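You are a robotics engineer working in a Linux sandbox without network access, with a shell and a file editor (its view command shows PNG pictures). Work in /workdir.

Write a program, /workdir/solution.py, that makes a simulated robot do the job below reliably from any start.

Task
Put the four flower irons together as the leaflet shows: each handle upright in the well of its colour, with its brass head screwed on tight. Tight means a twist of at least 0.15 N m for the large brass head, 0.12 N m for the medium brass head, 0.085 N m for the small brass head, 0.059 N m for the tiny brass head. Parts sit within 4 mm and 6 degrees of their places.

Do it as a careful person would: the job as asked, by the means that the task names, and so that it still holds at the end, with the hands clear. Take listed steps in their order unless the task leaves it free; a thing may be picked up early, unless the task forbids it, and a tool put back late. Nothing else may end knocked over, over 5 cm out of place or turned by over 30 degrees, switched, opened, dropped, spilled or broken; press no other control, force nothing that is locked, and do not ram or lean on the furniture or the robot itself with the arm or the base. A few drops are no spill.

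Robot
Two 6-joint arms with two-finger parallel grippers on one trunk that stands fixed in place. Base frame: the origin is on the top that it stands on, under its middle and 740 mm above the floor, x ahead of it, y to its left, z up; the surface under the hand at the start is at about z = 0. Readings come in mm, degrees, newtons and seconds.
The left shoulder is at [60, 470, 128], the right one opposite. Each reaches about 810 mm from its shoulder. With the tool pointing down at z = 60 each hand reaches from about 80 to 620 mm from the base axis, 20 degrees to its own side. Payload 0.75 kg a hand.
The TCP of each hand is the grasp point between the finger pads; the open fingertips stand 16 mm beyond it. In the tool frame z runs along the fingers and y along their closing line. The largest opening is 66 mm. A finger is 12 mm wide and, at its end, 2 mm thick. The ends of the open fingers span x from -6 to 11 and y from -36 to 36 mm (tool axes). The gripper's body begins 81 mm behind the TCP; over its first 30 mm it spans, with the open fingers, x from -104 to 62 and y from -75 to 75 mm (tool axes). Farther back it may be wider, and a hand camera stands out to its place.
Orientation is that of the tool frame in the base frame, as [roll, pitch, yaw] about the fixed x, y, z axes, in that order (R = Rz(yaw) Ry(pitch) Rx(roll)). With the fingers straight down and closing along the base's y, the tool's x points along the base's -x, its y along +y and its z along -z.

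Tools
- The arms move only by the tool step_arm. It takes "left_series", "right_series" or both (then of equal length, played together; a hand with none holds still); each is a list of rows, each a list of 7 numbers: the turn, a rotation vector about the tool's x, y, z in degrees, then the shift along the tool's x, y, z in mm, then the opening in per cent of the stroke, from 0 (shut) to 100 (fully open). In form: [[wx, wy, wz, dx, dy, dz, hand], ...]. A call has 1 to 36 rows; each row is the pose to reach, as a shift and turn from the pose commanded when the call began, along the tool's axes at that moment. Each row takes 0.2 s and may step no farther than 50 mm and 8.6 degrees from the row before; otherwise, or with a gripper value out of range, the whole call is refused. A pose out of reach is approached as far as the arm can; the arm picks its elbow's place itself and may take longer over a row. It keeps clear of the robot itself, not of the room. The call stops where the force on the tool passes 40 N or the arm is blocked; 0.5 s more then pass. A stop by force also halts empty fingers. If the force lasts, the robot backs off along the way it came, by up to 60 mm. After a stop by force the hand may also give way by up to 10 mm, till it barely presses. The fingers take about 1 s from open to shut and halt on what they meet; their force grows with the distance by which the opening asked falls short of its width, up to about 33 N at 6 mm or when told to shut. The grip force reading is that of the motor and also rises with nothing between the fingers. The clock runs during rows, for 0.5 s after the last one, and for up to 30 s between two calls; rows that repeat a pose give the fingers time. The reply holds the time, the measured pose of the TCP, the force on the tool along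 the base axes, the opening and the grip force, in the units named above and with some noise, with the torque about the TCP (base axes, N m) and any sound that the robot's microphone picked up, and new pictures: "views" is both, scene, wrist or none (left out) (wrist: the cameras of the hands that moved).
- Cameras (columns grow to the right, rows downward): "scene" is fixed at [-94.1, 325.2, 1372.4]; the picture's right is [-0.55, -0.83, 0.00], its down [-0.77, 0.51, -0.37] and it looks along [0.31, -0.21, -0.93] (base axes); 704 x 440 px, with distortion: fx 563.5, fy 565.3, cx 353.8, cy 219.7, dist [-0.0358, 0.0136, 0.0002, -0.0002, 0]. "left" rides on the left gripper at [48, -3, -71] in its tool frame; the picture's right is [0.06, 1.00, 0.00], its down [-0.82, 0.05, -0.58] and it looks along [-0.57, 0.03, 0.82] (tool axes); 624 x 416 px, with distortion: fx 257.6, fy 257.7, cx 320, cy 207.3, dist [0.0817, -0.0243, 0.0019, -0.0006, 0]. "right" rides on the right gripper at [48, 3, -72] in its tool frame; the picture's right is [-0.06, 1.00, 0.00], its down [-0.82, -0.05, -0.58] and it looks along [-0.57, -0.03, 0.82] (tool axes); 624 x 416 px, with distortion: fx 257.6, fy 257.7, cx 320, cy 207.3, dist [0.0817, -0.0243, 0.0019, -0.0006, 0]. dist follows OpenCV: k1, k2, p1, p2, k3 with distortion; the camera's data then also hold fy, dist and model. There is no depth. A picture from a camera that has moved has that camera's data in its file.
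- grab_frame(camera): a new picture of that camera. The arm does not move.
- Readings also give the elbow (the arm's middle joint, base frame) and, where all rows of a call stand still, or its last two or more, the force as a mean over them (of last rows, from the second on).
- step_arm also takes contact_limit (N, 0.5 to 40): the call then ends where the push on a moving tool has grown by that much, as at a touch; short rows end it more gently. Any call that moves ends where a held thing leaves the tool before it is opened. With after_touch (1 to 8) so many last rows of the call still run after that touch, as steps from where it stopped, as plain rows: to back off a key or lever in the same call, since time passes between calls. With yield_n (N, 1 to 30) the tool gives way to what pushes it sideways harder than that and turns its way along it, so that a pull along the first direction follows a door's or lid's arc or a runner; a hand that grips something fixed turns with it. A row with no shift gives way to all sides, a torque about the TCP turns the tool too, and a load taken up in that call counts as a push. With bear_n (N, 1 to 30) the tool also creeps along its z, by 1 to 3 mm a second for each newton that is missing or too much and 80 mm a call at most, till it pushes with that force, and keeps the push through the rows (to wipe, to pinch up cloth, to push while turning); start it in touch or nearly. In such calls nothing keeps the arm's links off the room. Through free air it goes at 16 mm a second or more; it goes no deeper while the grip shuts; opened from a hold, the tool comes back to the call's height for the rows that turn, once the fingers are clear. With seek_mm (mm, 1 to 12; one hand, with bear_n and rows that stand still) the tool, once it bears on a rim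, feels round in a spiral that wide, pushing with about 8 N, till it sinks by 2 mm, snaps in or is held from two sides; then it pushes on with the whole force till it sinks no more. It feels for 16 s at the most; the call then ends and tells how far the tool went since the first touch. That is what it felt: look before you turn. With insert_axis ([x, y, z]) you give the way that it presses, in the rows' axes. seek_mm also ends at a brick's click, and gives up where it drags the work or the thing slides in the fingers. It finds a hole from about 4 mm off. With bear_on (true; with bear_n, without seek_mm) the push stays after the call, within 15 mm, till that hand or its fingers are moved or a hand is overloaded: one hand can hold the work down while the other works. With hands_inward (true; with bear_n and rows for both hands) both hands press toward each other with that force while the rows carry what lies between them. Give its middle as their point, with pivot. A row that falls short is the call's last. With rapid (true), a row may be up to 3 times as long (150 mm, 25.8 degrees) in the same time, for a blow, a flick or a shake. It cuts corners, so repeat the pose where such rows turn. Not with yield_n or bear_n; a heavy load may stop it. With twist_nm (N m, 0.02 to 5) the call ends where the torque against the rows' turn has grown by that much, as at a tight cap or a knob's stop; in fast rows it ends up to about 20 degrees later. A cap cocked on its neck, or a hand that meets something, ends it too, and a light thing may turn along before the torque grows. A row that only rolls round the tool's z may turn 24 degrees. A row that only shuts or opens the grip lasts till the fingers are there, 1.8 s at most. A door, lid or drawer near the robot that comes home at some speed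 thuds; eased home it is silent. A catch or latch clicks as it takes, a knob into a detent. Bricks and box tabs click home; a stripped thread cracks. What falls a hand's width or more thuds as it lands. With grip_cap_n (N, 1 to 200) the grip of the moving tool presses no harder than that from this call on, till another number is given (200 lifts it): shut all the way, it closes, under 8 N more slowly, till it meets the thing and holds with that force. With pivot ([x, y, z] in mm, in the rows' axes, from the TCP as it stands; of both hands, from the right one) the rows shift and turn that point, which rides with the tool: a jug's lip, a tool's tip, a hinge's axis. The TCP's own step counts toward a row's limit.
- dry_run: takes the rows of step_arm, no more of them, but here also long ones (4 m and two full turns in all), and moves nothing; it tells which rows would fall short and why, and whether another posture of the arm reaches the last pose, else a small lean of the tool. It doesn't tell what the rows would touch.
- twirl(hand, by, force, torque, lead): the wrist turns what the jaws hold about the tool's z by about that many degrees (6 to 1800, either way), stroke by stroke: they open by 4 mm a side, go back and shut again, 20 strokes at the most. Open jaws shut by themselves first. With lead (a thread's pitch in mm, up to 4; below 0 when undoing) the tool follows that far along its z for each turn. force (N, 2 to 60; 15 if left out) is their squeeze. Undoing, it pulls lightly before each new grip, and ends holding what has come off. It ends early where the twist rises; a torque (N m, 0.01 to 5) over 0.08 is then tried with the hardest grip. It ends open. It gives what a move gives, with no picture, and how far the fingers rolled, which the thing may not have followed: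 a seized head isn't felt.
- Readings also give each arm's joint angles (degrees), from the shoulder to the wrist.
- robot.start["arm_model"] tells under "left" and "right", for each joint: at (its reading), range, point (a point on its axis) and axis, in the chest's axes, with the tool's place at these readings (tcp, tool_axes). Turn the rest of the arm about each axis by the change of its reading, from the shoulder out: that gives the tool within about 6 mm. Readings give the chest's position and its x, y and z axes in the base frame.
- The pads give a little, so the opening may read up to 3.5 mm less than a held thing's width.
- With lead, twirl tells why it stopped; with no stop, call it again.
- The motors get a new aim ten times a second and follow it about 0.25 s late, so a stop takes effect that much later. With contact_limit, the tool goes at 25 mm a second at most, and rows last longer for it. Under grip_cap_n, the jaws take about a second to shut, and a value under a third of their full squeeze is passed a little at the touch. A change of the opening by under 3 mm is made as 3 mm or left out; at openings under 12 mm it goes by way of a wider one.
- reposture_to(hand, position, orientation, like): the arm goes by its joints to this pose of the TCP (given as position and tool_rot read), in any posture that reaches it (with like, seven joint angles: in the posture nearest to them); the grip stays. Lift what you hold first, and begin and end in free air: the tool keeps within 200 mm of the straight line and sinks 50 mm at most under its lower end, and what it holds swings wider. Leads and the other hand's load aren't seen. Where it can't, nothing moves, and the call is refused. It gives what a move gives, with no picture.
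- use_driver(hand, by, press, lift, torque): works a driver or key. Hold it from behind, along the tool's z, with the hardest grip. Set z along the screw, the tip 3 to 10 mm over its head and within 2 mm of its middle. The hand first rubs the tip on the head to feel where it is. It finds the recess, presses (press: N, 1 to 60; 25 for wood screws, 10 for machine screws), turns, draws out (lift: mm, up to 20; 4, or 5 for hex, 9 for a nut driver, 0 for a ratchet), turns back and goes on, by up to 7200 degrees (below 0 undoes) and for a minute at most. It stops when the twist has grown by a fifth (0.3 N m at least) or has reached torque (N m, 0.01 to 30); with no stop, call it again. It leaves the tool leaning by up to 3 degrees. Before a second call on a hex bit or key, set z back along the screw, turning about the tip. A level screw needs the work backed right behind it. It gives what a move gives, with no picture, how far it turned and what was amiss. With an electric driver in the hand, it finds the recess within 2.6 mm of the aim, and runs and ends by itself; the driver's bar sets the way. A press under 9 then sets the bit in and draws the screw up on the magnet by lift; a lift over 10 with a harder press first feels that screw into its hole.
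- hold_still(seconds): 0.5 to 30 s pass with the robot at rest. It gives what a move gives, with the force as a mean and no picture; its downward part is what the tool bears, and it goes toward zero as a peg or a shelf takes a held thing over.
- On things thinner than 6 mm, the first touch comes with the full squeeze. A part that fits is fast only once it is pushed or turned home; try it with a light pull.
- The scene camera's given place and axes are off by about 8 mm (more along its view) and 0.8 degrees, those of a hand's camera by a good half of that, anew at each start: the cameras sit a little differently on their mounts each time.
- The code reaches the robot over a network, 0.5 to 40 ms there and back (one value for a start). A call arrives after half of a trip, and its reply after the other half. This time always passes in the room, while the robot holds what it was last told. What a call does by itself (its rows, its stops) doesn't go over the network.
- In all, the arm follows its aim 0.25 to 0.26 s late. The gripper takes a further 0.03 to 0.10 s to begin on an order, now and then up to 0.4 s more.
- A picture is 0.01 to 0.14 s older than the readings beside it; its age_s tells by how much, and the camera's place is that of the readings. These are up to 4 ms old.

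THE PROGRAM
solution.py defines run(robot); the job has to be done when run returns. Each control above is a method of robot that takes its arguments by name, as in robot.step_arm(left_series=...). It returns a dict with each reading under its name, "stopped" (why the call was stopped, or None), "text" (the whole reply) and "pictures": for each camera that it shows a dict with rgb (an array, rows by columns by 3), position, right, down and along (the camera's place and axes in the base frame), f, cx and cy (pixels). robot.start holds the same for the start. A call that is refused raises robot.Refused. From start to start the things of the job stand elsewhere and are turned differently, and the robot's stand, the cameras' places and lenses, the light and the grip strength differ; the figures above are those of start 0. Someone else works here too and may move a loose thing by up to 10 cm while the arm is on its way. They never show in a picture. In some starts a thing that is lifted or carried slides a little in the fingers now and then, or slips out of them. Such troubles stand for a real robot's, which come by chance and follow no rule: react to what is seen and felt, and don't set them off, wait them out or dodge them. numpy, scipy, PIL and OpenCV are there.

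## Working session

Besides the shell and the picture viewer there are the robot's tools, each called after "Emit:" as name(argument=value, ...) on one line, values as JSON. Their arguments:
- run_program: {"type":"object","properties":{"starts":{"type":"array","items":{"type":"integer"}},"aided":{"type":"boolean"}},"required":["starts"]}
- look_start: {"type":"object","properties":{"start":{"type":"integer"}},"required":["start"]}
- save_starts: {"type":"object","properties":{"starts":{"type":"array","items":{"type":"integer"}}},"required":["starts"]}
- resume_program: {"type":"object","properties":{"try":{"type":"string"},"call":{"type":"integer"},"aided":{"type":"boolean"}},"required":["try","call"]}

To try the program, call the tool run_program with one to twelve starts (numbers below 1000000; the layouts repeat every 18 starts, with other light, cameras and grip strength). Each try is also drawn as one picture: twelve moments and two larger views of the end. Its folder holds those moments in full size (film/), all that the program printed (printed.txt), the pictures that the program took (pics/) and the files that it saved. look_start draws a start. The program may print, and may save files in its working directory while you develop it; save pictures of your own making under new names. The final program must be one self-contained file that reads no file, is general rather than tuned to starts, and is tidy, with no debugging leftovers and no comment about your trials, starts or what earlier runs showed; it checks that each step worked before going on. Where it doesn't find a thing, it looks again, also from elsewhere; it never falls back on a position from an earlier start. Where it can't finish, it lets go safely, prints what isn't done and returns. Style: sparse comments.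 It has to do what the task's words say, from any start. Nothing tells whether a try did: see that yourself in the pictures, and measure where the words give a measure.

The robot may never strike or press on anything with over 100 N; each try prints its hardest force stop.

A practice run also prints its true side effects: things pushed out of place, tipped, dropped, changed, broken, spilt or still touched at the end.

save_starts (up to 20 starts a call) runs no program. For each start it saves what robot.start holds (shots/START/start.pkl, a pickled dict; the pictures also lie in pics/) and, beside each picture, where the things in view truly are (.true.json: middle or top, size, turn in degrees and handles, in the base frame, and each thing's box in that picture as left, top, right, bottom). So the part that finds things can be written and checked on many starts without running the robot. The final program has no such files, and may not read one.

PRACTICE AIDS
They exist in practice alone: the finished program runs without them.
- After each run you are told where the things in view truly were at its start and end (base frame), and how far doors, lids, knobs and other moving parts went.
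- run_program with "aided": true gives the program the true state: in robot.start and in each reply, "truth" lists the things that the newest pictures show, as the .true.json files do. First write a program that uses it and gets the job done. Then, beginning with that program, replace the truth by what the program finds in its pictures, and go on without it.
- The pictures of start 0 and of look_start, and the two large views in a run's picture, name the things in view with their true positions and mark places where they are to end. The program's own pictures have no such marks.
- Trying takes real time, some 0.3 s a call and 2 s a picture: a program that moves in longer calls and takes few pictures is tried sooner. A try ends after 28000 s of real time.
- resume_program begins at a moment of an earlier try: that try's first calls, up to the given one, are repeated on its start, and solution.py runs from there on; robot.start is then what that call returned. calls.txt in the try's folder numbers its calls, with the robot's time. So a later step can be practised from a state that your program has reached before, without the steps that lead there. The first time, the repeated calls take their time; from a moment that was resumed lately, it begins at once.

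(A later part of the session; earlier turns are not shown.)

```bash
cd /workdir; cat src/e_parts.py
```

```text
# ------------------------------------------------------- handles and heads

PAD, EYE = np.array([2., 0, 7]), np.array([48., 0, -72])  # the middle of the pads and the camera, in the tool frame


def hold_at(s, slant, skew=0, depth=PAD[2]):
    """A part's pose in the tool frame when the point s of its axis lies between the pads."""
    return pose(turn(skew * Z) @ turn(-slant * Y), [PAD[0], 0, depth]) @ pose(p=-s * Z)


class Part:
    """A turned part along the z axis of its pose T; the profile holds (z, radius)."""

    def __init__(self, name, colour, profile):
        self.name, self.colour, self.profile = name, colour, np.array(profile, float)
        self.T, self.lost = None, True

    def radius(self, s):
        return np.interp(s, *self.profile.T, left=-1, right=-1)

    def flanks(self, eye, s):
        """Outline points beside the axis, with tangents and normals, in the part's frame."""
        r, slope = self.radius(s), (self.radius(s + 0.4) - self.radius(s - 0.4)) / 0.8
        towards = unit(eye * [1, 1, 0])
        cos = (r + slope * (eye[2] - s)) / max(norm(eye[:2]), 1e-3)
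        s, r, slope, cos = (np.tile(a[abs(cos) < 0.9], 2)[:, None] for a in (s, r, slope, cos))
        side = np.repeat([1, -1], len(s) // 2)[:, None]
        radial = cos * towards + side * np.sqrt(1 - cos ** 2) * np.cross(Z, towards)
        return s * Z + r * radial, unit(Z + slope * radial), unit(radial - slope * Z)

    def end(self, eye, rings, way):
        """Outline points round a convex end."""
        sight = unit(rings[0, 0] * Z - eye)
        across = unit(np.cross(sight, Z))
        a = np.radians(np.linspace(-60, 60, 9))[:, None]
        out = np.cos(a) * way * np.cross(across, sight) + np.sin(a) * across
        best = rings[(out[:, 2:] * rings[:, 0] + norm(out[:, :2])[:, None] * rings[:, 1]).argmax(1)]
        return best[:, :1] * Z + best[:, 1:] * unit(out * [1, 1, 0]), np.cross(out, sight), out

    def outline(self, eye):
        P, tangent, outward = (np.concatenate(a) for a in zip(*self.contours(eye)))
        ray = P[:, None] + unit(eye - P)[:, None] * np.arange(4, 130, 3)[:, None]
        seen = ~(norm(ray[..., :2]) < self.radius(ray[..., 2]) - 0.15).any(1)
        return P[seen], tangent[seen], outward[seen]


class Handle(Part):
    LENGTH, PAINT, BULGE, WAIST, FERRULE_RADIUS = 132., 118., 98., 74., 9.6
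    length, girth, roundness, shaft, thick, middle = LENGTH, 12., 0.6, (4, 114), (10, 105), WAIST
    spheres = chain(12 * Z, 120 * Z, 14)

    def __init__(self, colour):
        super().__init__(colour + ' handle', colour, [
            (0, 8.5), (2, 11.3), (7, 13.3), (14, 13.5), (48, 13.5), (self.WAIST, 10.4), (self.BULGE, 14),
            (self.PAINT, 10), (self.PAINT + 0.1, self.FERRULE_RADIUS), (self.LENGTH, self.FERRULE_RADIUS)])

    def lookalikes(self, T):
        return [T, T @ pose(turn(180 * X), self.PAINT * Z)]

    def lying(self, T):
        """T made level, or None if it is not nearly so."""
        middle = apply(T, self.middle * Z)
        if abs(T[2, 2]) < 0.2 and middle[2] < 32:
            axis = unit(T[:3, 2] * [1, 1, 0])
            return along(axis, np.r_[middle[:2], np.clip(middle[2], 14, 23)] - self.middle * axis)

    def holds(self):
        """Ways to carry it: cost, pose in the tool frame, width, and whether it can be put in so."""
        return [(abs(slant - 105) / 15 + cost, hold_at(s, slant), 2 * self.radius(s), slant > 90 and s > 60)
                for slant in (60, 75, 90, 97, 105, 120, 135) for s, cost in ((self.WAIST, 0), (self.BULGE, 2), (35, 2))]

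    def contours(self, eye):
        radial = np.array([heading(azimuth(eye) + a) for a in range(-48, 49, 12)])
        return [self.flanks(eye, np.arange(9, 116, 3.)), self.end(eye, self.profile[:3], -1),
                (self.PAINT * Z + 10 * radial, np.cross(Z, radial), np.tile(Z, (len(radial), 1)))]


class Head(Part):
    STEM, STUD = 59., 7.
    roundness, thick, middle = 1., (0, 0), 0.

    def __init__(self, size, ball, stud, tight):
        self.ball, self.stud, self.stem, self.tight = ball / 2, stud / 2, stud / 2 + 1.5, tight
        self.length = self.ball + self.STEM
        self.girth, self.shaft = self.ball, (self.ball + 5, self.length - self.STUD)
        arc = np.linspace(np.pi, np.arcsin(self.stem / self.ball), 24)
        shoulder_at = self.length - self.STUD
        self.spheres = np.r_[[[0, 0, 0, self.ball]], chain((self.ball + 4) * Z, (self.length - 3) * Z, self.stem + 1)]
        self.twist, self.inspected = 0., False
        super().__init__(size + ' head', 'brass', [
            *zip(self.ball * np.cos(arc), self.ball * np.sin(arc)), (shoulder_at, self.stem),
            (shoulder_at + 0.1, self.stud), (self.length - 1.2, self.stud), (self.length, self.stud - 1.2)])

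    @property
    def tightened(self):
        return self.twist > 1.3 * self.tight

    def lookalikes(self, T):
        return [T]

    def lying(self, T):
        """T as it rests on the table, or None if it is not nearly so."""
        if T[2, 3] < self.ball + 8 and abs(T[2, 2]) < 0.45:
            axis = unit(T[:3, 2] * [1, 1, 0]) - Z * (self.ball - self.stud) / self.length
            return along(axis, np.r_[T[:2, 3], self.ball])

    def stud_shows(self, hold, margin):
        """Whether the hand's camera sees the stud, by so many degrees, beside the ball."""
        ball, stud = apply(hold, [0 * Z, (self.length - 10) * Z]) - EYE
        return angle(ball, stud) > np.degrees(np.arcsin(self.ball / norm(ball))) + margin

    def holds(self):
        """Ways to carry it: cost, pose in the tool frame, width, and whether it can be put in so."""
        ways, depth = [], max(7, 18.5 - self.ball)
        for slant, skew in itertools.product((80, 95, 72, 65, 110, 50, 30, 8, -12, -25), (0, -18, 18, -35, 35)):
            hold = hold_at(0, slant, skew, depth)
            if skew == 0 or slant > 60 and self.ball * heading(skew)[0] - self.stem > 11 * abs(heading(skew)[1]):
                ways.append((min(abs(slant - 80) / 40, 1.5) + abs(skew) / 20, hold, 2 * self.ball,
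                             skew == 0 and self.stud_shows(hold, 5)))
        depth = max(7, 17.5 - self.ball + (self.ball + 16) * (self.ball - self.stud) / self.length)
        return ways + [(2 + (self.ball / 15) ** 3 + abs(abs(slant) - 80) / 40, hold_at(self.ball + 16, slant, 0, depth),
                        2 * self.stem, False) for slant in (-110, -95, -80, -65, 65, 80, 95, 110)]

    def contours(self, eye):
        sight, k = unit(eye), self.ball / norm(eye)
        u = unit(np.cross(sight, Z))
        a = np.radians(np.arange(0, 360, 10))[:, None]
        out = np.cos(a) * u + np.sin(a) * np.cross(sight, u)
        P = self.ball * (k * sight + np.sqrt(max(1 - k * k, 0)) * out)
        away = P[:, 2] < 0.8 * self.ball
        return [(P[away], np.cross(sight, out)[away], out[away]),
                self.flanks(eye, np.arange(self.ball + 3, self.length - self.STUD - 1, 2.5)),
                self.end(eye, self.profile[-4:], 1)]


def part_edges(view, part, T, reach, held):
    """Outline points of the part, and where they are found in the picture."""
    camera = inv(T) @ view.T
    P, tangent, outward = part.outline(camera[:3, 3])
    uv, n, steps, colours, _ = view.profiles(P, tangent, outward, reach + 2.5, camera)
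    painted = tint(colours, part.colour) > 0.5
    if painted.sum() < 10:
        return P[:0], uv[:0], n[:0], len(P)
    tone = chroma(colours)
    foreign = np.minimum(norm(tone - np.median(tone[painted], 0)), 0.9)
    if part.colour == 'brass':
        foreign *= 1 - ramp(colours[..., 0], 190, 230) * ramp(colours[..., 0] - colours[..., 2], 5, 20)
    total = np.cumsum(foreign, 1)
    inside, outside = (total[:, 5:-7] - total[:, :-12]) / 5, (total[:, 11:-1] - total[:, 6:-6]) / 5
    offset, height = peaks((outside - inside) * ramp(-inside, -0.65, -0.4), steps[6:-6])
    near = view.sample(view.smooth, uv[:, None] + (offset[:, None] + np.arange(-2, 2.1, 0.5))[..., None] * n[:, None])
    contrast = near[:, -1] - near[:, 0]
    level = np.clip(np.sum((near - near[:, :1]) * contrast[:, None], -1) / (norm(contrast) ** 2 + 1)[:, None], 0, 1)
    found = uv + (offset + 2.25 - 0.5 * level.sum(1))[:, None] * n
    inner = (found > 4).all(1) & (found < np.array(view.rgb.shape[1::-1]) - 5).all(1)
    open_view = inner & (held | ~view.blind(found + 1.5 * n) & view.open_to(apply(T, P)))
    ok = open_view & (height > 0.12)
    return P[ok], found[ok], n[ok], open_view.sum()


def fit_part(part, T, views, prior, reaches=(12, 8, 5, 3, 2), held=False):
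    """Fits the part's pose to its outline; returns the pose, the points that agree and their share."""
    for reach in reaches:
        edges = [part_edges(v, part, T, reach, held) for v in views]

        def moved(x):
            return T @ nudge([x[0], x[1], 0, *x[2:]])

        def misfit(x):
            M = moved(x)
            return np.concatenate([np.sum((v.project(apply(M, P)) - uv) * n, 1)
                                   for v, (P, uv, n, _) in zip(views, edges)])

        x = np.zeros(5)
        for _ in range(4):
            r, J = jacobian(misfit, x)
            w = 1 / np.sqrt(1 + (r / (0.25 * reach)) ** 2) / 0.8
            r0, J0 = jacobian(lambda y: np.r_[0.05 * y, prior(moved(y))], x)
            x = x - np.linalg.lstsq(np.r_[J * w[:, None], J0], np.r_[r * w, r0], rcond=None)[0]
        agree = int((abs(misfit(x)) < 1.2).sum())
        fit_part.last = (edges, misfit(x))  #DBG
        T = moved(x)
    return T, agree, agree / max(sum(e[3] for e in edges), 1)


def near_pose(T, mm, degrees, s=0.):
    """A prior that keeps the point s of the axis, and the axis, near those of T."""
    return lambda M: np.r_[(M - T)[:3] @ [0, 0, s, 1] / mm, (M - T)[:3, 2] / np.radians(degrees)]


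def best_fit(part, T, views, mm, degrees, held=False, starts=(np.eye(4),)):
    """The pose near T that fits the views best, and the share of its outline that they show."""
    prior, best = near_pose(T, mm, degrees, part.middle), (T, 0, 0)
    for reaches in ((10, 6, 4, 3, 2), (26, 18, 12, 8, 5, 3, 2)):
        for start in starts:
            fit = fit_part(part, start @ T, views, prior, reaches, held)
            dbg('      refit', part.name, reaches[0], 'shift', (fit[0] - T)[:3] @ [0, 0, part.middle, 1], 'axis', np.degrees((fit[0] - T)[:3, 2]), fit[1], round(fit[2], 2))  #DBG
            best = max(best, fit, key=lambda f: (f[1] >= 14) * f[2] * f[1] ** 0.7)
        if best[1] >= 20 and best[2] > 0.65:
            break
    return best[0], best[2]


def refit(*arguments, **options):
    """The part's pose near where it is expected, or None if the views do not show it there."""
    T, share = best_fit(*arguments, **options)
    return T if share > 0.38 else None


def find_bore(view, guess, radius, span=8.):
    """The middle of the ferrule's top as it appears in the level plane through guess, or None."""
    res, margin = 0.25, 48
    ticks = np.arange(-span - margin * res, span + margin * res + 0.1, res)
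    uv = view.project(guess + np.stack(np.meshgrid(ticks, ticks, [0], indexing='ij'), -1)[:, :, 0])
    plan = np.log(np.maximum(view.sample(view.smooth, uv, how=cv2.INTER_CUBIC), 0) + 20)
    inner = np.arange(margin, len(ticks) - margin)
    shifts = np.stack(np.meshgrid(inner, inner, indexing='ij'), -1).reshape(-1, 1, 2)
    around = np.array([heading(a)[:2] for a in range(0, 360, 10)])

    def ring(r):
        return view.sample(plan, (shifts + around * r / res)[..., ::-1])

    face, score = ring(radius + 1.2), 0
    for rim in Handle.FERRULE_RADIUS + np.array([-0.3, 0.1, 0.5]):
        inside = ring(rim - 0.7)
        tone = np.median(np.concatenate([inside, face], 1), 1)[:, None]
        edge = ramp(norm(inside - tone), 0.35, 0.12) * np.tanh(norm(ring(rim + 0.7) - inside) / 0.4)
        hole = ramp(norm(face - tone), 0.35, 0.12) * np.tanh(norm(ring(radius - 0.6) - face) / 0.6)
        score = np.maximum(score, (edge + 0.5 * hole).mean(1) * ramp(np.ptp(tone[:, 0], axis=1), 0.45, 0.3))
    dbg('      bore', ticks[shifts[score.argmax(), 0]], round(score.max(), 2))  #DBG
    if score.max() > 0.3:
        return guess + np.r_[ticks[shifts[score > 0.95 * score.max(), 0]].mean(0), 0]
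```

```bash
cd /workdir; cat src/j_job.py
```

```text
# ------------------------------------------------------------------- the job

class Job(Planner):

    upset = False

    # ---- taking and letting go

    def pick(self, part, grasp):
        """Takes a part up. Returns False if it turns out to lie so that it needs another grasp."""
        arm, G = grasp.arm, grasp.pose
        hold = inv(G) @ part.T
        s = apply(inv(hold), PAD)[2]
        dbg('# pick', part.name, arm.side, 'cost %.1f' % grasp.cost, 'axis', hold[:3, 2], 'tool z', G[:3, 2], grasp.opening)  #DBG
        self.park(self.other(arm))
        arm.grip(grasp.opening)
        self.go(arm, reach(arm.sign, backed(G, 70)))
        for back, mm, tolerance, tries in ((25, 10, 4, 1), (0, 4, 2, 3)):
            self.track(part, self.look(arm), mm, 8)
            change = twist(inv(grasp.pose) @ part.T @ inv(hold))
            if part.lost or norm(change[:3]) > 15 or norm(change[3:]) > 16:
                dbg('# moved', part.lost, change)  #DBG
                arm.move(backed(G, 70))
                return False
            G = part.T @ inv(hold)
            miss = arm.settle(backed(G, back), np.zeros(3), tolerance, tries, touching=back == 0)
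        if miss < 9:
            arm.grip(0)
        if abs(arm.width + 1.5 - grasp.width) > 5:
            part.lost = True
            raise Trouble(f'the fingers missed the {part.name}')
        up, before = self.lifted(part, arm.T), arm.T
        arm.part, arm.hold, part.T = part, inv(arm.T) @ part.T, None
        arm.hold[1, 3] -= apply(arm.hold, s * Z)[1]
        arm.move(up, 0.3)
        if not self.check_hold(arm):
            arm.move(before, 0.3, touching=True)
            self.let_go(arm, 14)
            part.lost = True
            raise Trouble(f'the {part.name} is not seen in the fingers')
        return True

    def check_hold(self, arm):
        """Sees how the part sits in the fingers now. Returns the view, or None if it does not show the part."""
        view = self.look(arm)
        pivots = [pose(turn(a * Y), PAD) @ pose(p=-PAD) for a in (0, -20, 20, -40, 40)]
        hold = refit(arm.part, arm.hold, [view.seen_from(view.tool)], np.array([4, 0.7, 4]), np.array([12, 3, 12]),
                     held=True, starts=pivots)
        if hold is not None:
            arm.hold = pose(swing(arm.hold[:3, 2], hold[:3, 2]) @ arm.hold[:3, :3], hold[:3, 3])
        dbg('    hold', arm.hold[:3, 3], arm.hold[:3, 2], 'slant', np.degrees(np.arctan2(-arm.hold[0, 2], arm.hold[2, 2])), 'w', arm.width, hold is not None)  #DBG
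        return None if hold is None else view

    def let_go(self, arm, margin=20):
        if arm.part is not None and arm.part.T is None:
            arm.part.T = arm.T @ arm.hold
        arm.part = None
        arm.grip(arm.width + margin)
        arm.move(backed(arm.T, 38))

    def lay_down(self, arm):
        part, G = arm.part, self.free_spot(arm)
        dbg('# lay down', arm.part.name, G[:3, 3])  #DBG
        self.go(arm, reach(arm.sign, shifted(G, 70 * Z)))
        arm.move(shifted(G, 15 * Z))
        arm.settle(G, np.zeros(3), 3, 2, touching=True)
        arm.push(-4 * Z)
        self.let_go(arm, 14)
        self.track(part, self.look(arm), 10, 12)

    def take(self, part, only_aside=False):
        """Takes a part up so that it can be put in its place, and returns the arm; or only lays it aside."""
        for _ in range(6):
            if part.lost:
                self.search(part)
            grasp, detour = (self.any_grasp(part), True) if only_aside else self.best_grasp(part)
            if grasp is None:
                part.lost = True
                raise Trouble(f'the {part.name} cannot be reached')
            if self.pick(part, grasp):
                if detour:
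                    self.lay_down(grasp.arm)
                if only_aside or not detour:
                    return grasp.arm
        raise Trouble(f'no grasp suits the {part.name}')

    def hover(self, arm, plan, height):
        """Brings the held part over its place, anew if it slides on the way. Returns the tool's pose for the place."""
        for _ in range(3):
            placing, before = plan(), arm.hold
            if placing is None:
                break
            dbg('# hover', 'cost %.1f' % placing.cost, 'tool z', placing.pose[:3, 2])  #DBG
            self.go(arm, reach(arm.sign, shifted(placing.pose, height * Z)))
            if not self.check_hold(arm):
                break
            if angle(before[:3, 2], arm.hold[:3, 2]) < 7 and norm((before - arm.hold)[:3, 3]) < 14:
                return placing.pose
        raise Trouble(f'the {arm.part.name} sits badly in the fingers')

    def aimed(self, arm, G, s, target):
        """G, changed so that the held part is upright with the point s of its axis at target."""
        axis, upright = G[:3, :3] @ arm.hold[:3, 2], self.place_of(arm.part)[:3, 2]
        if angle(axis, upright) > 16:
            raise Trouble(f'the {arm.part.name} has turned in the fingers')
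        R = swing(axis, upright) @ G[:3, :3]
        return pose(R, target - R @ apply(arm.hold, s * Z))

    def steady(self, handle, option):
        """Holds a handle in its well."""
        arm, hold = option.arm, inv(option.pose) @ self.place_of(handle)
        s = apply(inv(hold), PAD)[2]
        dbg('# steady', handle.name, arm.side, 'cost', option.cost, 'tool z', option.pose[:3, 2])  #DBG
        arm.grip(option.opening)
        self.go(arm, reach(arm.sign, backed(option.pose, 38)))
        seen = refit(handle, self.place_of(handle), [self.look(arm)], 4, 2)
        if seen is None:
            handle.lost = True
            raise Trouble(f'the {handle.name} is not in its well')
        miss = (seen - self.place_of(handle))[:3] @ [0, 0, s, 1]
        arm.settle(shifted(option.pose, np.clip(miss, -7, 7)), np.zeros(3), 3, 2)
        arm.grip(0)
        if abs(arm.width - option.width) > 6:
            raise Trouble(f'the fingers missed the {handle.name}')
        arm.part, arm.hold = handle, hold

    # ---- a handle into its well

    def place_handle(self, handle):
        well, butt = self.well(handle), np.zeros(3)
        for part in self.loose():
            if part is not handle and part.T is not None and sphere_gaps(
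                    carried(part.T, part.spheres), chain(well, well + 40 * Z, WELL_RADIUS)).min() < 2:
                self.take(part, only_aside=True)
        arm = self.take(handle)
        G, watcher = self.hover(arm, lambda: cheapest(self.placings(arm, handle, arm.hold, arm.width)), 65), self.other(arm)
        arm.move(self.aimed(arm, G, 0, well + 14 * Z), rest=1)
        view = self.view_of(well + 35 * Z, [watcher], lambda sight: 3 * (1 - abs(sight @ G[:3, 1])), 190)
        for attempt in range(8):
            seen = refit(handle, arm.T @ arm.hold, [view], 4, 5)
            if seen is not None:
                arm.hold = inv(arm.T) @ seen
            target = well + 3 * min(attempt // 2, 1) * heading(137 * attempt)
            dbg('    butt', apply(arm.T, arm.hold[:3, 3]) - well, (arm.T @ arm.hold)[:3, 2])  #DBG
            arm.settle(self.aimed(arm, G, 0, target + 7 * Z), arm.hold[:3, 3], np.array([2, 2, 4]))
            arm.move(self.aimed(arm, G, 0, target - 16 * Z), 0.25, touching=True)
            dbg('    butt', apply(arm.T, arm.hold[:3, 3]) - well)  #DBG
            if apply(arm.T, arm.hold[:3, 3])[2] < well[2] - 8:
                break
            arm.move(self.aimed(arm, G, 0, well + 14 * Z), 0.25, rest=1)
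            self.check_hold(arm)
            view = self.look(watcher)
        else:
            raise Trouble(f'the {handle.name} does not go into its well')
        arm.move(self.aimed(arm, G, 0, well - WELL_DEPTH * Z), 0.25, touching=True)
        arm.push(-5 * Z)
        dbg('    butt', apply(arm.T, arm.hold[:3, 3]) - well)  #DBG
        self.let_go(arm)
        self.confirm(handle, self.look(watcher))

    def confirm(self, part, view):
        """Checks in a view that the part is in its place."""
        place = self.place_of(part)
        part.T = refit(part, place, [view], np.array([2.5, 2.5, 5]), 2.5)
        part.lost = part.T is None
        dbg('# confirm', part.name, None if part.lost else ((part.T - place)[:3, 3], angle(part.T[:3, 2], place[:3, 2])))  #DBG
        if not self.in_place(part):
            part.T, part.lost = place, True
            raise Trouble(f'the {part.name} is not in its place')

    # ---- a head onto its handle

    def set_head(self, head):
        handle = self.mate(head)
        arm = self.take(head)
        holder = self.other(arm)

        def team(holdings):
            return self.team(self.placings(arm, head, arm.hold, arm.width), holdings, 3)

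        holding = team(self.steadyings(holder, handle))[2]
        if holding is None:
            raise Trouble(f'the {head.name} sits badly in the fingers')
        self.steady(handle, holding)
        G = self.hover(arm, lambda: team([holding])[1], 40)
        checkpoint('over', (self, head, G))  #DBG
        self.find_thread(arm, G)
        self.let_go(arm)
        self.let_go(holder)
        self.confirm(head, self.look(arm))

    def find_thread(self, arm, G):
        head, handle, holder, misses = arm.part, self.mate(arm.part), self.other(arm), 0
        bore = apply(handle.T, handle.LENGTH * Z)
        from_holder = bore - holder.T[:3, 3]
        for _ in range(16):
            arm.settle(self.aimed(arm, G, head.length, bore + 12 * Z), apply(arm.hold, head.length * Z), 4, 2)
            before, expected = bore, holder.T[:3, 3] + from_holder
            bore = expected + np.clip(self.gauge(arm, bore) - expected, [-14, -14, -9], [14, 14, 9])
            if norm(bore - before) < 5:
                self.peck(arm, G, bore + min(0.3 * max(misses - 2, 0), 2.5) * heading(137 * misses))
                if self.caught(arm):
                    return
                misses += 1
        raise Trouble(f'the {head.name} does not go into its handle')

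    def gauge(self, arm, bore):
        """Where the handle's bore is for the arm that holds the head, as both hands' cameras see it."""
        head, handle = arm.part, self.mate(arm.part)
        above, below = self.check_hold(arm), self.look(self.other(arm))
        if above is None or not head.stud_shows(arm.hold, 2) or abs(arm.width - 2 * head.ball) > 5:
            raise Trouble(f'the {head.name} has shifted in the fingers')
        T = arm.T @ arm.hold
        tip = apply(T, head.length * Z)
        clues = [(row, tip - bore) for row in np.diag([1 / 4, 1 / 4, 1 / 2])]
        seen = find_bore(above, bore, head.stud + 0.3)
        if seen is not None:
            side = unit(np.cross(Z, seen - above.eye))
            clues += [(side / 0.4, tip - seen), (unit(np.cross(side, seen - above.eye)) / 0.8, tip - seen)]
        stem, body = (refit(part, M, [below], 4, 2, held=True) for part, M in ((head, T), (handle, handle.T)))
        if stem is not None and body is not None:
            clues.append((unit(np.cross(Z, bore - below.eye)) / 0.5,
                          apply(stem, head.length * Z) - apply(body, handle.LENGTH * Z)))
        offset = np.linalg.lstsq([row for row, _ in clues], [row @ d for row, d in clues], rcond=None)[0]
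        dbg('#   gauge', offset, 'bore', tip - offset, 'clues', len(clues), 'res %.1f' % max(abs(row @ (d - offset)) for row, d in clues), true_offset(head, handle, T))  #DBG
        return tip - offset

    def peck(self, arm, G, bore):
        """Tries the stud in the bore and turns it on a little."""
        tip = apply(arm.hold, arm.part.length * Z)

        def height():
            dbg('      tip', apply(arm.T, tip) - bore, 'F', arm.reading('wrist_force'))  #DBG
            return apply(arm.T, tip)[2] - bore[2]

        arm.settle(self.aimed(arm, G, arm.part.length, bore + 3 * Z), tip, np.array([0.9, 0.9, 3]), 3, touching=True)
        arm.push(-(height() + 9) * Z)
        for roll in (3, -6, 3):
            if height() > -4:
                arm.roll(roll)
        arm.push(-4 * Z)
        height()  #DBG
        pivot = pose(p=apply(arm.reported, tip))
        arm.play([pivot @ pose(turn(-THREAD_START * k / 4 * Z)) @ inv(pivot) @ arm.aim for k in (1, 2, 3, 4)])
        dbg('#      pecked', apply(arm.T, tip) - bore)  #DBG

    def caught(self, arm):
        """Whether the held head stays with its handle when it is pulled."""
        start, holder = arm.T, self.other(arm)
        gap = (start - holder.T)[2, 3]

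        def free():
            dbg('#      rise %.1f' % ((arm.T - holder.T)[2, 3] - gap), 'F', arm.reading('wrist_force'))  #DBG
            return (arm.T - holder.T)[2, 3] - gap > 5

        arm.move(shifted(start, 16 * Z), 0.25, touching=True)
        if not free():
            arm.push(7 * Z)
        if free():
            return False
        arm.move(start, 0.25, touching=True)
        return True

    # ---- screwing a head tight

    def tighten(self, head):
        handle = self.mate(head)
        _, twirling, holding = min((self.team(self.twirlings(arm, head), self.steadyings(self.other(arm), handle))
                                    for arm in self.arms), key=lambda team: team[0])
        if twirling is None:
            raise Trouble(f'the {head.name} cannot be reached from above')
        arm, opening = twirling.arm, twirling.opening
        dbg('# tighten', head.name, arm.side, 'cost', twirling.cost, 'tool z', twirling.pose[:3, 2])  #DBG
        self.steady(handle, holding)
        arm.grip(opening)
        self.go(arm, reach(arm.sign, downward(arm, head.T[:3, 3], 45)[0]))
        G = downward(arm, self.place_of(head)[:3, 3] + self.lean_of(head, self.look(arm)), 7)[0]
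        if G is None:
            raise Trouble(f'the {head.name} cannot be reached from above')
        # The squeeze is so light that the fingers slip on the ball before the handle slips in the other hand.
        squeeze, idle = min(26, 280 / head.ball), []
        for _ in range(9):
            arm.settle(G, 7 * Z, np.array([1.5, 1.5, 3]))
            idle += [arm.roll(degrees) for degrees in (10, 3, 3, 3)]
            arm.grip(0, squeeze)
            if abs(arm.width - 2 * head.ball) > 5:
                raise Trouble(f'the fingers missed the {head.name}')
            head.twist = self.stroke(arm, head, np.mean(idle))
            dbg('#    stroke idle %.3f twist %.3f' % (np.mean(idle), head.twist), 'w', arm.width, arm.T[:3, 3], true_turn(self, arm, head, handle) if head.twist else '')  #DBG
            arm.grip(opening)
            if head.tightened:
                break
            squeeze *= 1.3 if head.twist else 1
            for share in (0.5, 1):
                arm.roll(-share * (STROKE / 2 + arm.wound))
        else:
            raise Trouble(f'the {head.name} does not come tight')
        arm.move(backed(arm.T, 38))
        self.let_go(holding.arm)

    def stroke(self, arm, head, idle):
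        """Turns the head until it resists or the wrist is wound up. Returns the twist that it bears."""
        while arm.wound < STROKE / 2 - 12:
            felt = arm.roll(min(47, STROKE / 2 - 6 - arm.wound)) - idle
            dbg('       felt', felt)  #DBG
            if felt > 0.8 * head.tight:
                felt = np.mean([arm.roll(1.5) for _ in range(5)]) - idle
                dbg('#      checked', felt)  #DBG
                if felt > 0.8 * head.tight:
                    return felt
        return 0.

    def inspect(self, handle):
        """Looks at a finished iron, and sets it upright if it leans in its well."""
        head = self.mate(handle)

        def obliqueness(sight):
            return abs(angle(sight, -Z) - 28) / 10 + 3 * abs(sight @ self.stand[:3, 1])

        for tries_left in (2, 1, 0):
            lean = self.lean_of(head, self.view_of(self.place_of(head)[:3, 3], self.arms, obliqueness, 150))
            dbg('# lean', handle.name, lean)  #DBG
            if norm(lean) < 8 or not tries_left:
                break
            holding = cheapest(option for arm in self.arms for option in self.steadyings(arm, handle))
            if holding is None:
                raise Trouble(f'the {handle.name} cannot be reached')
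            self.steady(handle, holding)
            holding.arm.settle(holding.pose, PAD, 1.5, touching=True)
            self.let_go(holding.arm)
        head.inspected = True

    def lean_of(self, head, view):
        """How far the ball of a head on its handle is from the well's axis, seen from above."""
        place = shifted(self.place_of(head), -2 * head.tightened * Z)
        seen = refit(head, place, [view], np.array([10, 10, 0.5]), 3)
        if seen is None:
            head.lost = True
            raise Trouble(f'the {head.name} is not on its handle')
        return (seen - place)[:3, 3] * [1, 1, 0]

    # ---- the whole job

    def free_hands(self):
        """Lets go of whatever the hands hold, without dropping it, and parks them."""
        for arm in self.arms:
            if arm.part is not None and arm.width < 3:
                T = arm.T @ arm.hold
                arm.part.T, arm.part.lost, arm.part = T if arm.anchored else shifted(T, (20 - T[2, 3]) * Z), True, None
        for arm in self.arms:
            if arm.part in self.heads and self.other(arm).anchored and self.caught(arm):
                arm.part.T = arm.T @ arm.hold
        for arm in sorted(self.arms, key=lambda arm: arm.part in self.handles):
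            cramped = (self.room(arm).clearance(arm.q) < [12, 40]).any()
            with contextlib.suppress(Trouble):
                if arm.anchored or arm.part is None and cramped:
                    self.let_go(arm, 18)
                elif cramped:
                    arm.move(shifted(arm.T, 50 * Z), 0.3)
        for arm in self.arms:
            if arm.part is not None:
                self.lay_down(arm)
        for arm in self.arms:
            self.park(arm)

    def next_step(self, handle):
        """Does the next step for one iron. Returns False when there is none."""
        head = self.mate(handle)
        checkpoint('step', self)  #DBG
        if handle.lost:
            self.search(handle)
        elif not self.in_place(handle):
            self.place_handle(handle)
        elif head.lost:
            self.search(head)
        elif not self.in_place(head):
            head.twist, head.inspected = 0., False
            self.set_head(head)
        elif not head.tightened:
            self.tighten(head)
        elif not head.inspected:
            self.inspect(handle)
        else:
            return False
        return True

    def assemble(self, handle):
        for _ in range(12):
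            if not self.next_step(handle):
                return

    def prepare(self, part):
        if part.lost:
            self.search(part)
        if part in self.heads and not self.in_place(part) and self.boxed_in(part):
            self.take(part, only_aside=True)

    def persist(self, tries, task, *arguments):
        """Repeats a task until it works, and frees the hands after each failure. Returns whether it worked."""
        for failures in range(tries):
            self.restless = 0.4 * failures
            try:
                if self.upset:
                    self.free_hands()
                self.upset = False
                task(*arguments)
                return True
            except Exception as mishap:
                self.upset = True
                print('Trouble:', mishap)
                dbg('# TROUBLE', mishap, '' if isinstance(mishap, Trouble) else __import__('traceback').format_exc())  #DBG
        return False

    def work(self):
        if self.persist(3, self.survey):
            for part in self.parts:
                self.persist(3, self.prepare, part)
            for handle in self.handles:
                self.persist(10, self.assemble, handle)
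            for handle, head in zip(self.handles[:-1], self.heads):
                head.inspected = False
                self.persist(3, self.assemble, handle)
        self.persist(3, self.free_hands)
        self.report()

    def report(self):
        for handle, head in zip(self.handles, self.heads):
            if not self.in_place(handle):
                print(f'Not done: the {handle.name} is not in its well.')
            elif not self.in_place(head):
                print(f'Not done: the {head.name} is not on the {handle.name}.')
            elif not head.tightened:
                print(f'Not done: the {head.name} is not tight.')
            else:
                print(f'The {head.name} is on the {handle.name}, tightened with {head.twist:.2f} N m.')
```

```bash
cd /workdir; cat src/h_bench.py; cat dev/dbghead.py dev/dbgtail.py
```

```text
# --------------------------------------------------------------- the bench

GAZE = unit([-0.3, 0, 0.94])  # a line of sight that passes the fingertips, in the tool frame
HOME = (200, 400, 300, 0, 0)  # x, outward y, z, heading, pitch
STAND_VIEWS = [(260, 40, 290, 0, -5), (300, -20, 290, 0, -5), (220, 100, 290, 0, -5), (310, 100, 270, 0, 0)]
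SWEEP = [(300, 80, 270, -90, -10), (300, 320, 270, -90, 0), (300, 160, 270, 90, -10), (360, 480, 270, 90, -20),
         (420, 320, 270, 180, -20), (120, 320, 270, 180, -20)]


def station(arm, x, y, z, az, pitch):
    return reach(arm.sign, pose(tool_axes(arm.sign * az, pitch), [x, -arm.sign * y, z]))


class Bench:
    """What is known of the table, and how the arms get about and look round on it."""

    def __init__(self, robot):
        latest = {name: value for name, value in robot.start.items() if name != 'pictures'}
        self.arms = []
        self.arms += [Arm(robot, side, latest, self.arms) for side in ('left', 'right')]
        self.stand = self.block = self.leaflet = None
        self.handles = [Handle(colour) for colour in ('red', 'green', 'blue', 'yellow')]
        self.heads = [Head('large', 38, 8, 0.15), Head('medium', 28, 6, 0.12),
                      Head('small', 22, 5, 0.085), Head('tiny', 16, 4, 0.059)]
        self.parts = self.handles + self.heads
        self.rack, self.rng = np.full(2, 1e4), np.random.default_rng(0)

    def other(self, arm):
        return self.arms[arm is self.arms[0]]

    def mate(self, part):
        return self.parts[self.parts.index(part) - 4]

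    def well(self, part):
        return apply(self.stand, WELLS[self.parts.index(part) % 4])

    def place_of(self, part):
        """The part's pose in the finished set; a head's before it is screwed down."""
        butt = self.well(part) - WELL_DEPTH * Z
        if part in self.handles:
            return along(Z, butt)
        return along(-Z, butt + (Handle.LENGTH + part.length - 6) * Z)

    def in_place(self, part):
        if part.lost or part.T is None:
            return False
        place = self.place_of(part)
        miss = (part.T - place)[:3, 3]
        across, height = (9, 6) if part in self.handles else (26, 10)
        return norm(miss[:2]) < across and abs(miss[2]) < height and angle(part.T[:3, 2], place[:3, 2]) < 11

    def loose(self):
        in_hand = [arm.part for arm in self.arms]
        return [part for part in self.parts if part not in in_hand and not self.in_place(part)]

    # ---- obstacles and moves

    def woodwork(self):
        return [upright_box(T, size) for T, size in ((self.stand, STAND_SIZE), (self.block, BLOCK_SIZE)) if T is not None]

    def boxes(self):
        foot, width = (pose(p=[395, 30, 0]), 700) if self.leaflet is None else (self.leaflet, LEAFLET_WIDTH + 20)
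        beyond = [upright_box(pose(p=[300, side * 950, 0]), (1200, 600, 100)) for side in (-1, 1)]
        return self.woodwork() + beyond + [(foot @ pose(turn(25 * Y)) @ pose(p=[60, 0, 145]), (120, width, 320)),
                                           upright_box(foot @ pose(p=[340, 0, 0]), (400, 1600, 65))]

    def body(self, arm, q=None):
        return arm_spheres(arm.sign, arm.q if q is None else q, arm.spheres())

    def room(self, arm, hand=None, without=(), other_at=None):
        things = [carried(part.T, part.spheres) for part in self.parts if part.T is not None and part not in without]
        return Room(arm.sign, arm.spheres() if hand is None else hand, self.boxes(),
                    np.concatenate([FIXTURES, self.body(self.other(arm), other_at), *things]))

    def go(self, arm, q):
        """Takes the arm to these joint angles; the other one makes way if it is free to."""
        if q is None:
            raise Trouble('a pose is out of reach')
        other = self.other(arm)
        if not other.anchored and sphere_gaps(self.body(arm, q), self.body(other)).min() < 25:
            self.park(other)
        try:
            path = self.room(arm).route(arm.q, q)
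        except Trouble:
            if other.anchored or self.parked(other):
                raise
            self.park(other)
            path = self.room(arm).route(arm.q, q)
        arm.follow(path, 1 if arm.part is None else 0.7, rest=2)

    def parked(self, arm):
        return abs(arm.q - station(arm, *HOME)).max() < 4

    def park(self, arm):
        if not self.parked(arm):
            arm.follow(self.room(arm).route(arm.q, station(arm, *HOME)), 1 if arm.part is None else 0.7)

    # ---- looking

    def look(self, arm):
        view = arm.look()
        view.boxes = self.woodwork()
        return view

    def look_from(self, arm, q):
        """A view from these joint angles, or None if the arm cannot get there."""
        if q is None or (self.room(arm, other_at=station(self.other(arm), *HOME)).clearance(q) < 15).any():
            return None
        self.go(arm, q)
        return self.look(arm)

    def viewpoints(self, arm, target, ranges=((210, 0),)):
        """Joint angles and lines of sight of all free views of a point; ranges holds distance and spin."""
        other = self.other(arm)
        room, found = self.room(arm, other_at=None if other.part else station(other, *HOME)), []
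        for az, pitch, (distance, spin) in itertools.product(range(-180, 180, 15), (-20, -5, 10, 25, 40), ranges):
            R = tool_axes(az, pitch, spin)
            eye = target - distance * R @ GAZE
            q = reach(arm.sign, pose(R, eye - R @ arm.mount[:3, 3]))
            if q is not None and (room.clearance(q) > [22, 70]).all():
                if room.gaps(chain(eye, target - 45 * R @ GAZE, 6)).min() > 0:
                    found.append((q, R @ GAZE))
        return found

    def view_of(self, target, arms, cost=lambda sight: 0, distance=210):
        """A view of a point from where it costs least."""
        offers = [(cost(sight) + norm((q - arm.q) * JOINT_LEVER) / 1000 + strain(q), arm, q)
                  for arm in arms for q, sight in self.viewpoints(arm, target, ((distance, 0), (distance + 50, 0)))]
        if not offers:
            raise Trouble('there is no free view')
        _, arm, q = min(offers, key=lambda offer: offer[0])
        self.go(arm, q)
        return self.look(arm)

    def views_round(self, target, count, distance, cost=lambda sight: 0):
        """Views of a point from different sides, as far as there are any."""
        views = []

        def sameness(sight):
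            return cost(sight) + sum(3 * max(sight @ unit(target - view.eye), 0) ** 8 for view in views)

        with contextlib.suppress(Trouble):
            while len(views) < count:
                views.append(self.view_of(target, self.arms, sameness, distance))
        return views

    def sight(self, view):
        """Adds a view of the stand to the calibration, if it fits what is known."""
        arm, early = view.arm, len(view.arm.sightings) < 2
        centre, span = ((290, 30), 150) if self.stand is None else (self.stand[:2, 3], 40 if early else 14)
        sighting = sight_stand(view, centre, span)
        if sighting is None:
            dbg('no sighting')  #DBG
            return
        stand = view.T @ inv(sighting[0]) if self.stand is None else self.stand
        change = twist(inv(view.T) @ stand @ sighting[0])
        dbg('sighting', change)  #DBG
        if norm(change[:3]) < (12 if early else 3) and norm(change[3:]) < (55 if early else 15):
            arm.sightings.append((view.motors, view.on_tool, *sighting))
            self.stand = calibrate(self.arms, stand)

    def learn_arm(self, arm):
        """Calibrates an arm and its camera on the stand. Returns the views."""
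        views = []
        for place in STAND_VIEWS:
            if not arm.sightings and (view := self.look_from(arm, station(arm, *place))):
                views.append(view)
                self.sight(view)
        if not arm.sightings:
            raise Trouble('the stand was not found')
        arm.gain = white_balance([arm.locate(views[-1])], self.stand)
        top = apply(self.stand, STAND_SIZE[2] * Z)
        Q = np.array([q for q, _ in self.viewpoints(arm, top, ((175, 0), (220, -25), (220, 25), (260, 0)))])
        Q, weights, spread = Q[abs(Q[:, 3]) < 100], np.array([2, 2, 1.5, 1, 1.5, 0.7]), [arm.q]
        for _ in range(14):
            spread.append(Q[norm((Q[:, None] - spread) * weights).min(1).argmax()])
        for batch in (spread[1:8], spread[8:]):
            while batch and len(arm.sightings) < 8:
                self.go(arm, batch.pop(int(np.argmin(norm((batch - arm.q) * weights)))))
                views.append(self.look(arm))
                self.sight(views[-1])
        if len(arm.sightings) < 4:
            raise Trouble('the stand was not seen well enough')
        arm.gain = white_balance([arm.locate(view) for view in views], self.stand)
        return views

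    def sweep(self, arm):
        """Views of the arm's half of the table."""
        return [view for place in SWEEP if (view := self.look_from(arm, station(arm, *place)))]

    def survey(self):
        views = []
        for arm in self.arms:
            self.park(arm)
        for arm in self.arms:
            views += self.learn_arm(arm) + self.sweep(arm)
            self.park(arm)
        views = [view.arm.locate(view) for view in views]
        self.leaflet = find_leaflet(views)
        self.note_block(views)
        for part, T in find_parts(views, self.parts, self).items():
            part.T, part.lost = T, False
        places = [apply(handle.T, 66 * Z)[:2] for handle in self.handles if not handle.lost]
        self.rack = np.mean(places, 0) if places else self.rack

    def note_block(self, views):
        block = find_block(views, self.stand, self.rack)
        self.block = self.block if block is None else block
        for view in views:
            view.boxes = self.woodwork()

    def verify(self, part, T):
        """Whether close views from two sides agree that the part is at about T. If so, it is noted there."""
        part.T = T
        views = self.views_round(apply(T, part.length * (0.3 if part in self.heads else 0.6) * Z), 2, 170,
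                                 lambda sight: 2 * (sight @ T[:3, 2]) ** 2)
        part.T = None
        if len(views) == 2:
            fits = max(([best_fit(part, M, [view], 15, 12) for view in views] for M in part.lookalikes(T)),
                       key=lambda fits: fits[0][1] + fits[1][1])
            (A, first), (B, second) = fits
            dbg('#   verify', part.name, A[:3, 3], A[:3, 2], 'shares %.2f %.2f' % (first, second), 'apart', (A - B)[:3] @ [0, 0, part.middle, 1], true_place(part, A))  #DBG
            if min(first, second) > 0.42 and first + second > 1.15 and norm((A - B)[:3] @ [0, 0, part.middle, 1]) < 14:
                part.T, part.lost = best_fit(part, A, views, 6, 6)[0], False
        return not part.lost

    def wider_views(self, last):
        """An ever longer list of views: round the last known place, of the table, round the woodwork."""
        views = []
        if last is not None:
            views += self.views_round(last[:3, 3] * [1, 1, 0] + 30 * Z, 3, 270)
            yield views
        for arm in sorted(self.arms, key=lambda arm: 0 if last is None else arm.sign * last[1, 3]):
            self.park(self.other(arm))
            views += self.sweep(arm)
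            yield views
        self.note_block(views)
        for (T, size), end in itertools.product(self.woodwork(), (-1, 1)):
            views += self.views_round(apply(T, [0, end * size[1] / 3, size[2] / 2]), 3, 270)
            yield views

    def search(self, part):
        """Finds a part that is not where it was thought to be."""
        last, place, refuted = part.T, self.place_of(part), []
        dbg('# search', part.name, None if last is None else last[:3, 3])  #DBG
        if last is not None and norm((last - place)[:3, 3]) < 30 and self.verify(part, place):
            return
        part.T = None
        for views in self.wider_views(last):
            for score, T in likely_poses(views, part, self)[:3]:
                if all(norm((T - M)[:3] @ [0, 0, part.length / 2, 1]) > 12 for M in refuted):
                    dbg('#   candidate %.2f' % score, len(views))  #DBG
                    if self.verify(part, T):
                        return
                    refuted.append(T)
        raise Trouble(f'the {part.name} was not found')

    def vacant(self, P):
        """Whether a lost part may be at these places."""
        free = np.ones(len(P), bool)
        for T, size in self.woodwork():
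            free &= (abs(apply(inv(T), P)) > size / 2).any(1)
        for part in self.parts:
            if not part.lost and part.T is not None:
                free &= sphere_gaps(np.c_[P, np.zeros(len(P))], carried(part.T, part.spheres)) > 3
        if self.leaflet is not None:
            x, y, z = apply(inv(self.leaflet), P).T
            free &= (x < 0.45 * z - 8) | (abs(y) > LEAFLET_WIDTH / 2 + 5)
        return free

    def at_rest(self, part, T, mm, degrees):
        """T as the part would rest there, and by how much its place and axis may differ from that."""
        lying = part.lying(T)
        if lying is not None:
            return lying, np.array([mm, mm, 0.8 if part in self.heads else 3]), np.array([degrees, degrees, 1.5])
        if self.block is not None and part in self.heads:
            ball = apply(inv(self.block), T[:3, 3])
            if (abs(ball[:2]) < BLOCK_SIZE[:2] / 2).all() and ball[2] > BLOCK_SIZE[2] + part.ball + 10:
                return along(-Z, T[:3, 3]), mm, 0.5
        return T, mm, degrees

    def track(self, part, view, mm, degrees):
        """Updates a resting part's pose from a close view; it is lost if that does not show it."""
        T, mm, degrees = self.at_rest(part, part.T, mm, degrees)
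        T = refit(part, T, [view], mm, degrees)
        part.lost = T is None
        if not part.lost:
            part.T = pose(swing(part.T[:3, 2], T[:3, 2]) @ part.T[:3, :3], T[:3, 3])
import pickle, os, time
np.set_printoptions(precision=2, suppress=True, linewidth=200)
_DBG = None
def dbg(*a):
    if _DBG: print(*a, file=_DBG, flush=True)
    elif os.environ.get('DBG'): print(*a)
def dbg_open():
    global _DBG
    _DBG = open('dbg.txt', 'w')

class Recorder:
    def __init__(self, robot):
        self._r = robot; self.start = robot.start; self.Refused = robot.Refused; self.n = 0; self.truth = {}
        self._f = open('rec.pkl', 'wb'); self._keep('start', {}, robot.start)
    def _keep(self, name, kw, r):
        for t in r.get('truth', []) or []: self.truth[t['name']] = t
        pickle.dump((self.n, name, kw, r), self._f); self._f.flush()
    def __getattr__(self, name):
        def f(**kw):
            self.n += 1
            r = getattr(self._r, name)(**kw); self._keep(name, kw, r)
            if name == 'grab_frame': dbg('   [call %d picture %s]' % (self.n, kw))
            return r
        return f
    def __reduce__(self): return (_the_robot, ())
_ROBOT = None
def _the_robot(): return _ROBOT
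class _Unp(pickle.Unpickler):
    def find_class(self, m, n):
        return globals()[n] if n in globals() and m.split('.')[0] not in ('numpy', 'scipy', 'builtins') else super().find_class(m, n)
def checkpoint(name, obj):
    import types, sys
    mod = types.ModuleType('ckpt'); sys.modules['ckpt'] = mod
    for k, v in list(globals().items()):
        if (isinstance(v, type) or k == '_the_robot') and getattr(v, '__module__', None) in (__name__, 'ckpt', 'builtins') and k[0] != '_' or k == '_the_robot':
            v.__module__ = 'ckpt'; setattr(mod, k, v)
    pickle.dump((obj, _ROBOT.n, _ROBOT.truth), open('ck_%s_%d.pkl' % (name, _ROBOT.n), 'wb')); dbg('=== checkpoint', name, 'call', _ROBOT.n)
def restore(path):
    obj, n, truth = _Unp(open(path, 'rb')).load(); _ROBOT.n = n; _ROBOT.truth = truth
    return obj
def wrap(robot):
    global _ROBOT
    dbg_open(); _ROBOT = Recorder(robot)
    return _ROBOT
def true_offset(head, handle, T):
    t = _ROBOT.truth if _ROBOT else {}
    a, b = t.get(head.name.replace(' ', ' brass ')), t.get(handle.name.replace(' ', ' iron '))
    if not a or not b: return ''
    d = np.array(a['centre']) + (head.length - 29.25) * T[:3, 2] - np.array(b['centre']) - 66 * Z
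    return 'TRUE %s tilts %s %s' % (d, a['tilt'], b['tilt'])
def true_turn(job, arm, head, handle):
    if not _ROBOT.truth: return ''
    arm.look(); t = _ROBOT.truth
    a, b = t.get(head.name.replace(' ', ' brass ')), t.get(handle.name.replace(' ', ' iron '))
    return 'TRUE head %s %s %s handle %s %s %s' % (a['centre'], a['yaw'], a['tilt'], b['centre'], b['yaw'], b['tilt'])
def true_place(part, T):
    t = (_ROBOT.truth if _ROBOT else {}).get(part.name.replace(' head', ' brass head').replace(' handle', ' iron handle'))
    if not t: return ''
    return 'TRUE off %s at %s tilt %s' % ((apply(T, (29.3 if 'head' in part.name else 66) * Z) - t['centre']).round(), t['centre'], t['tilt'])
```

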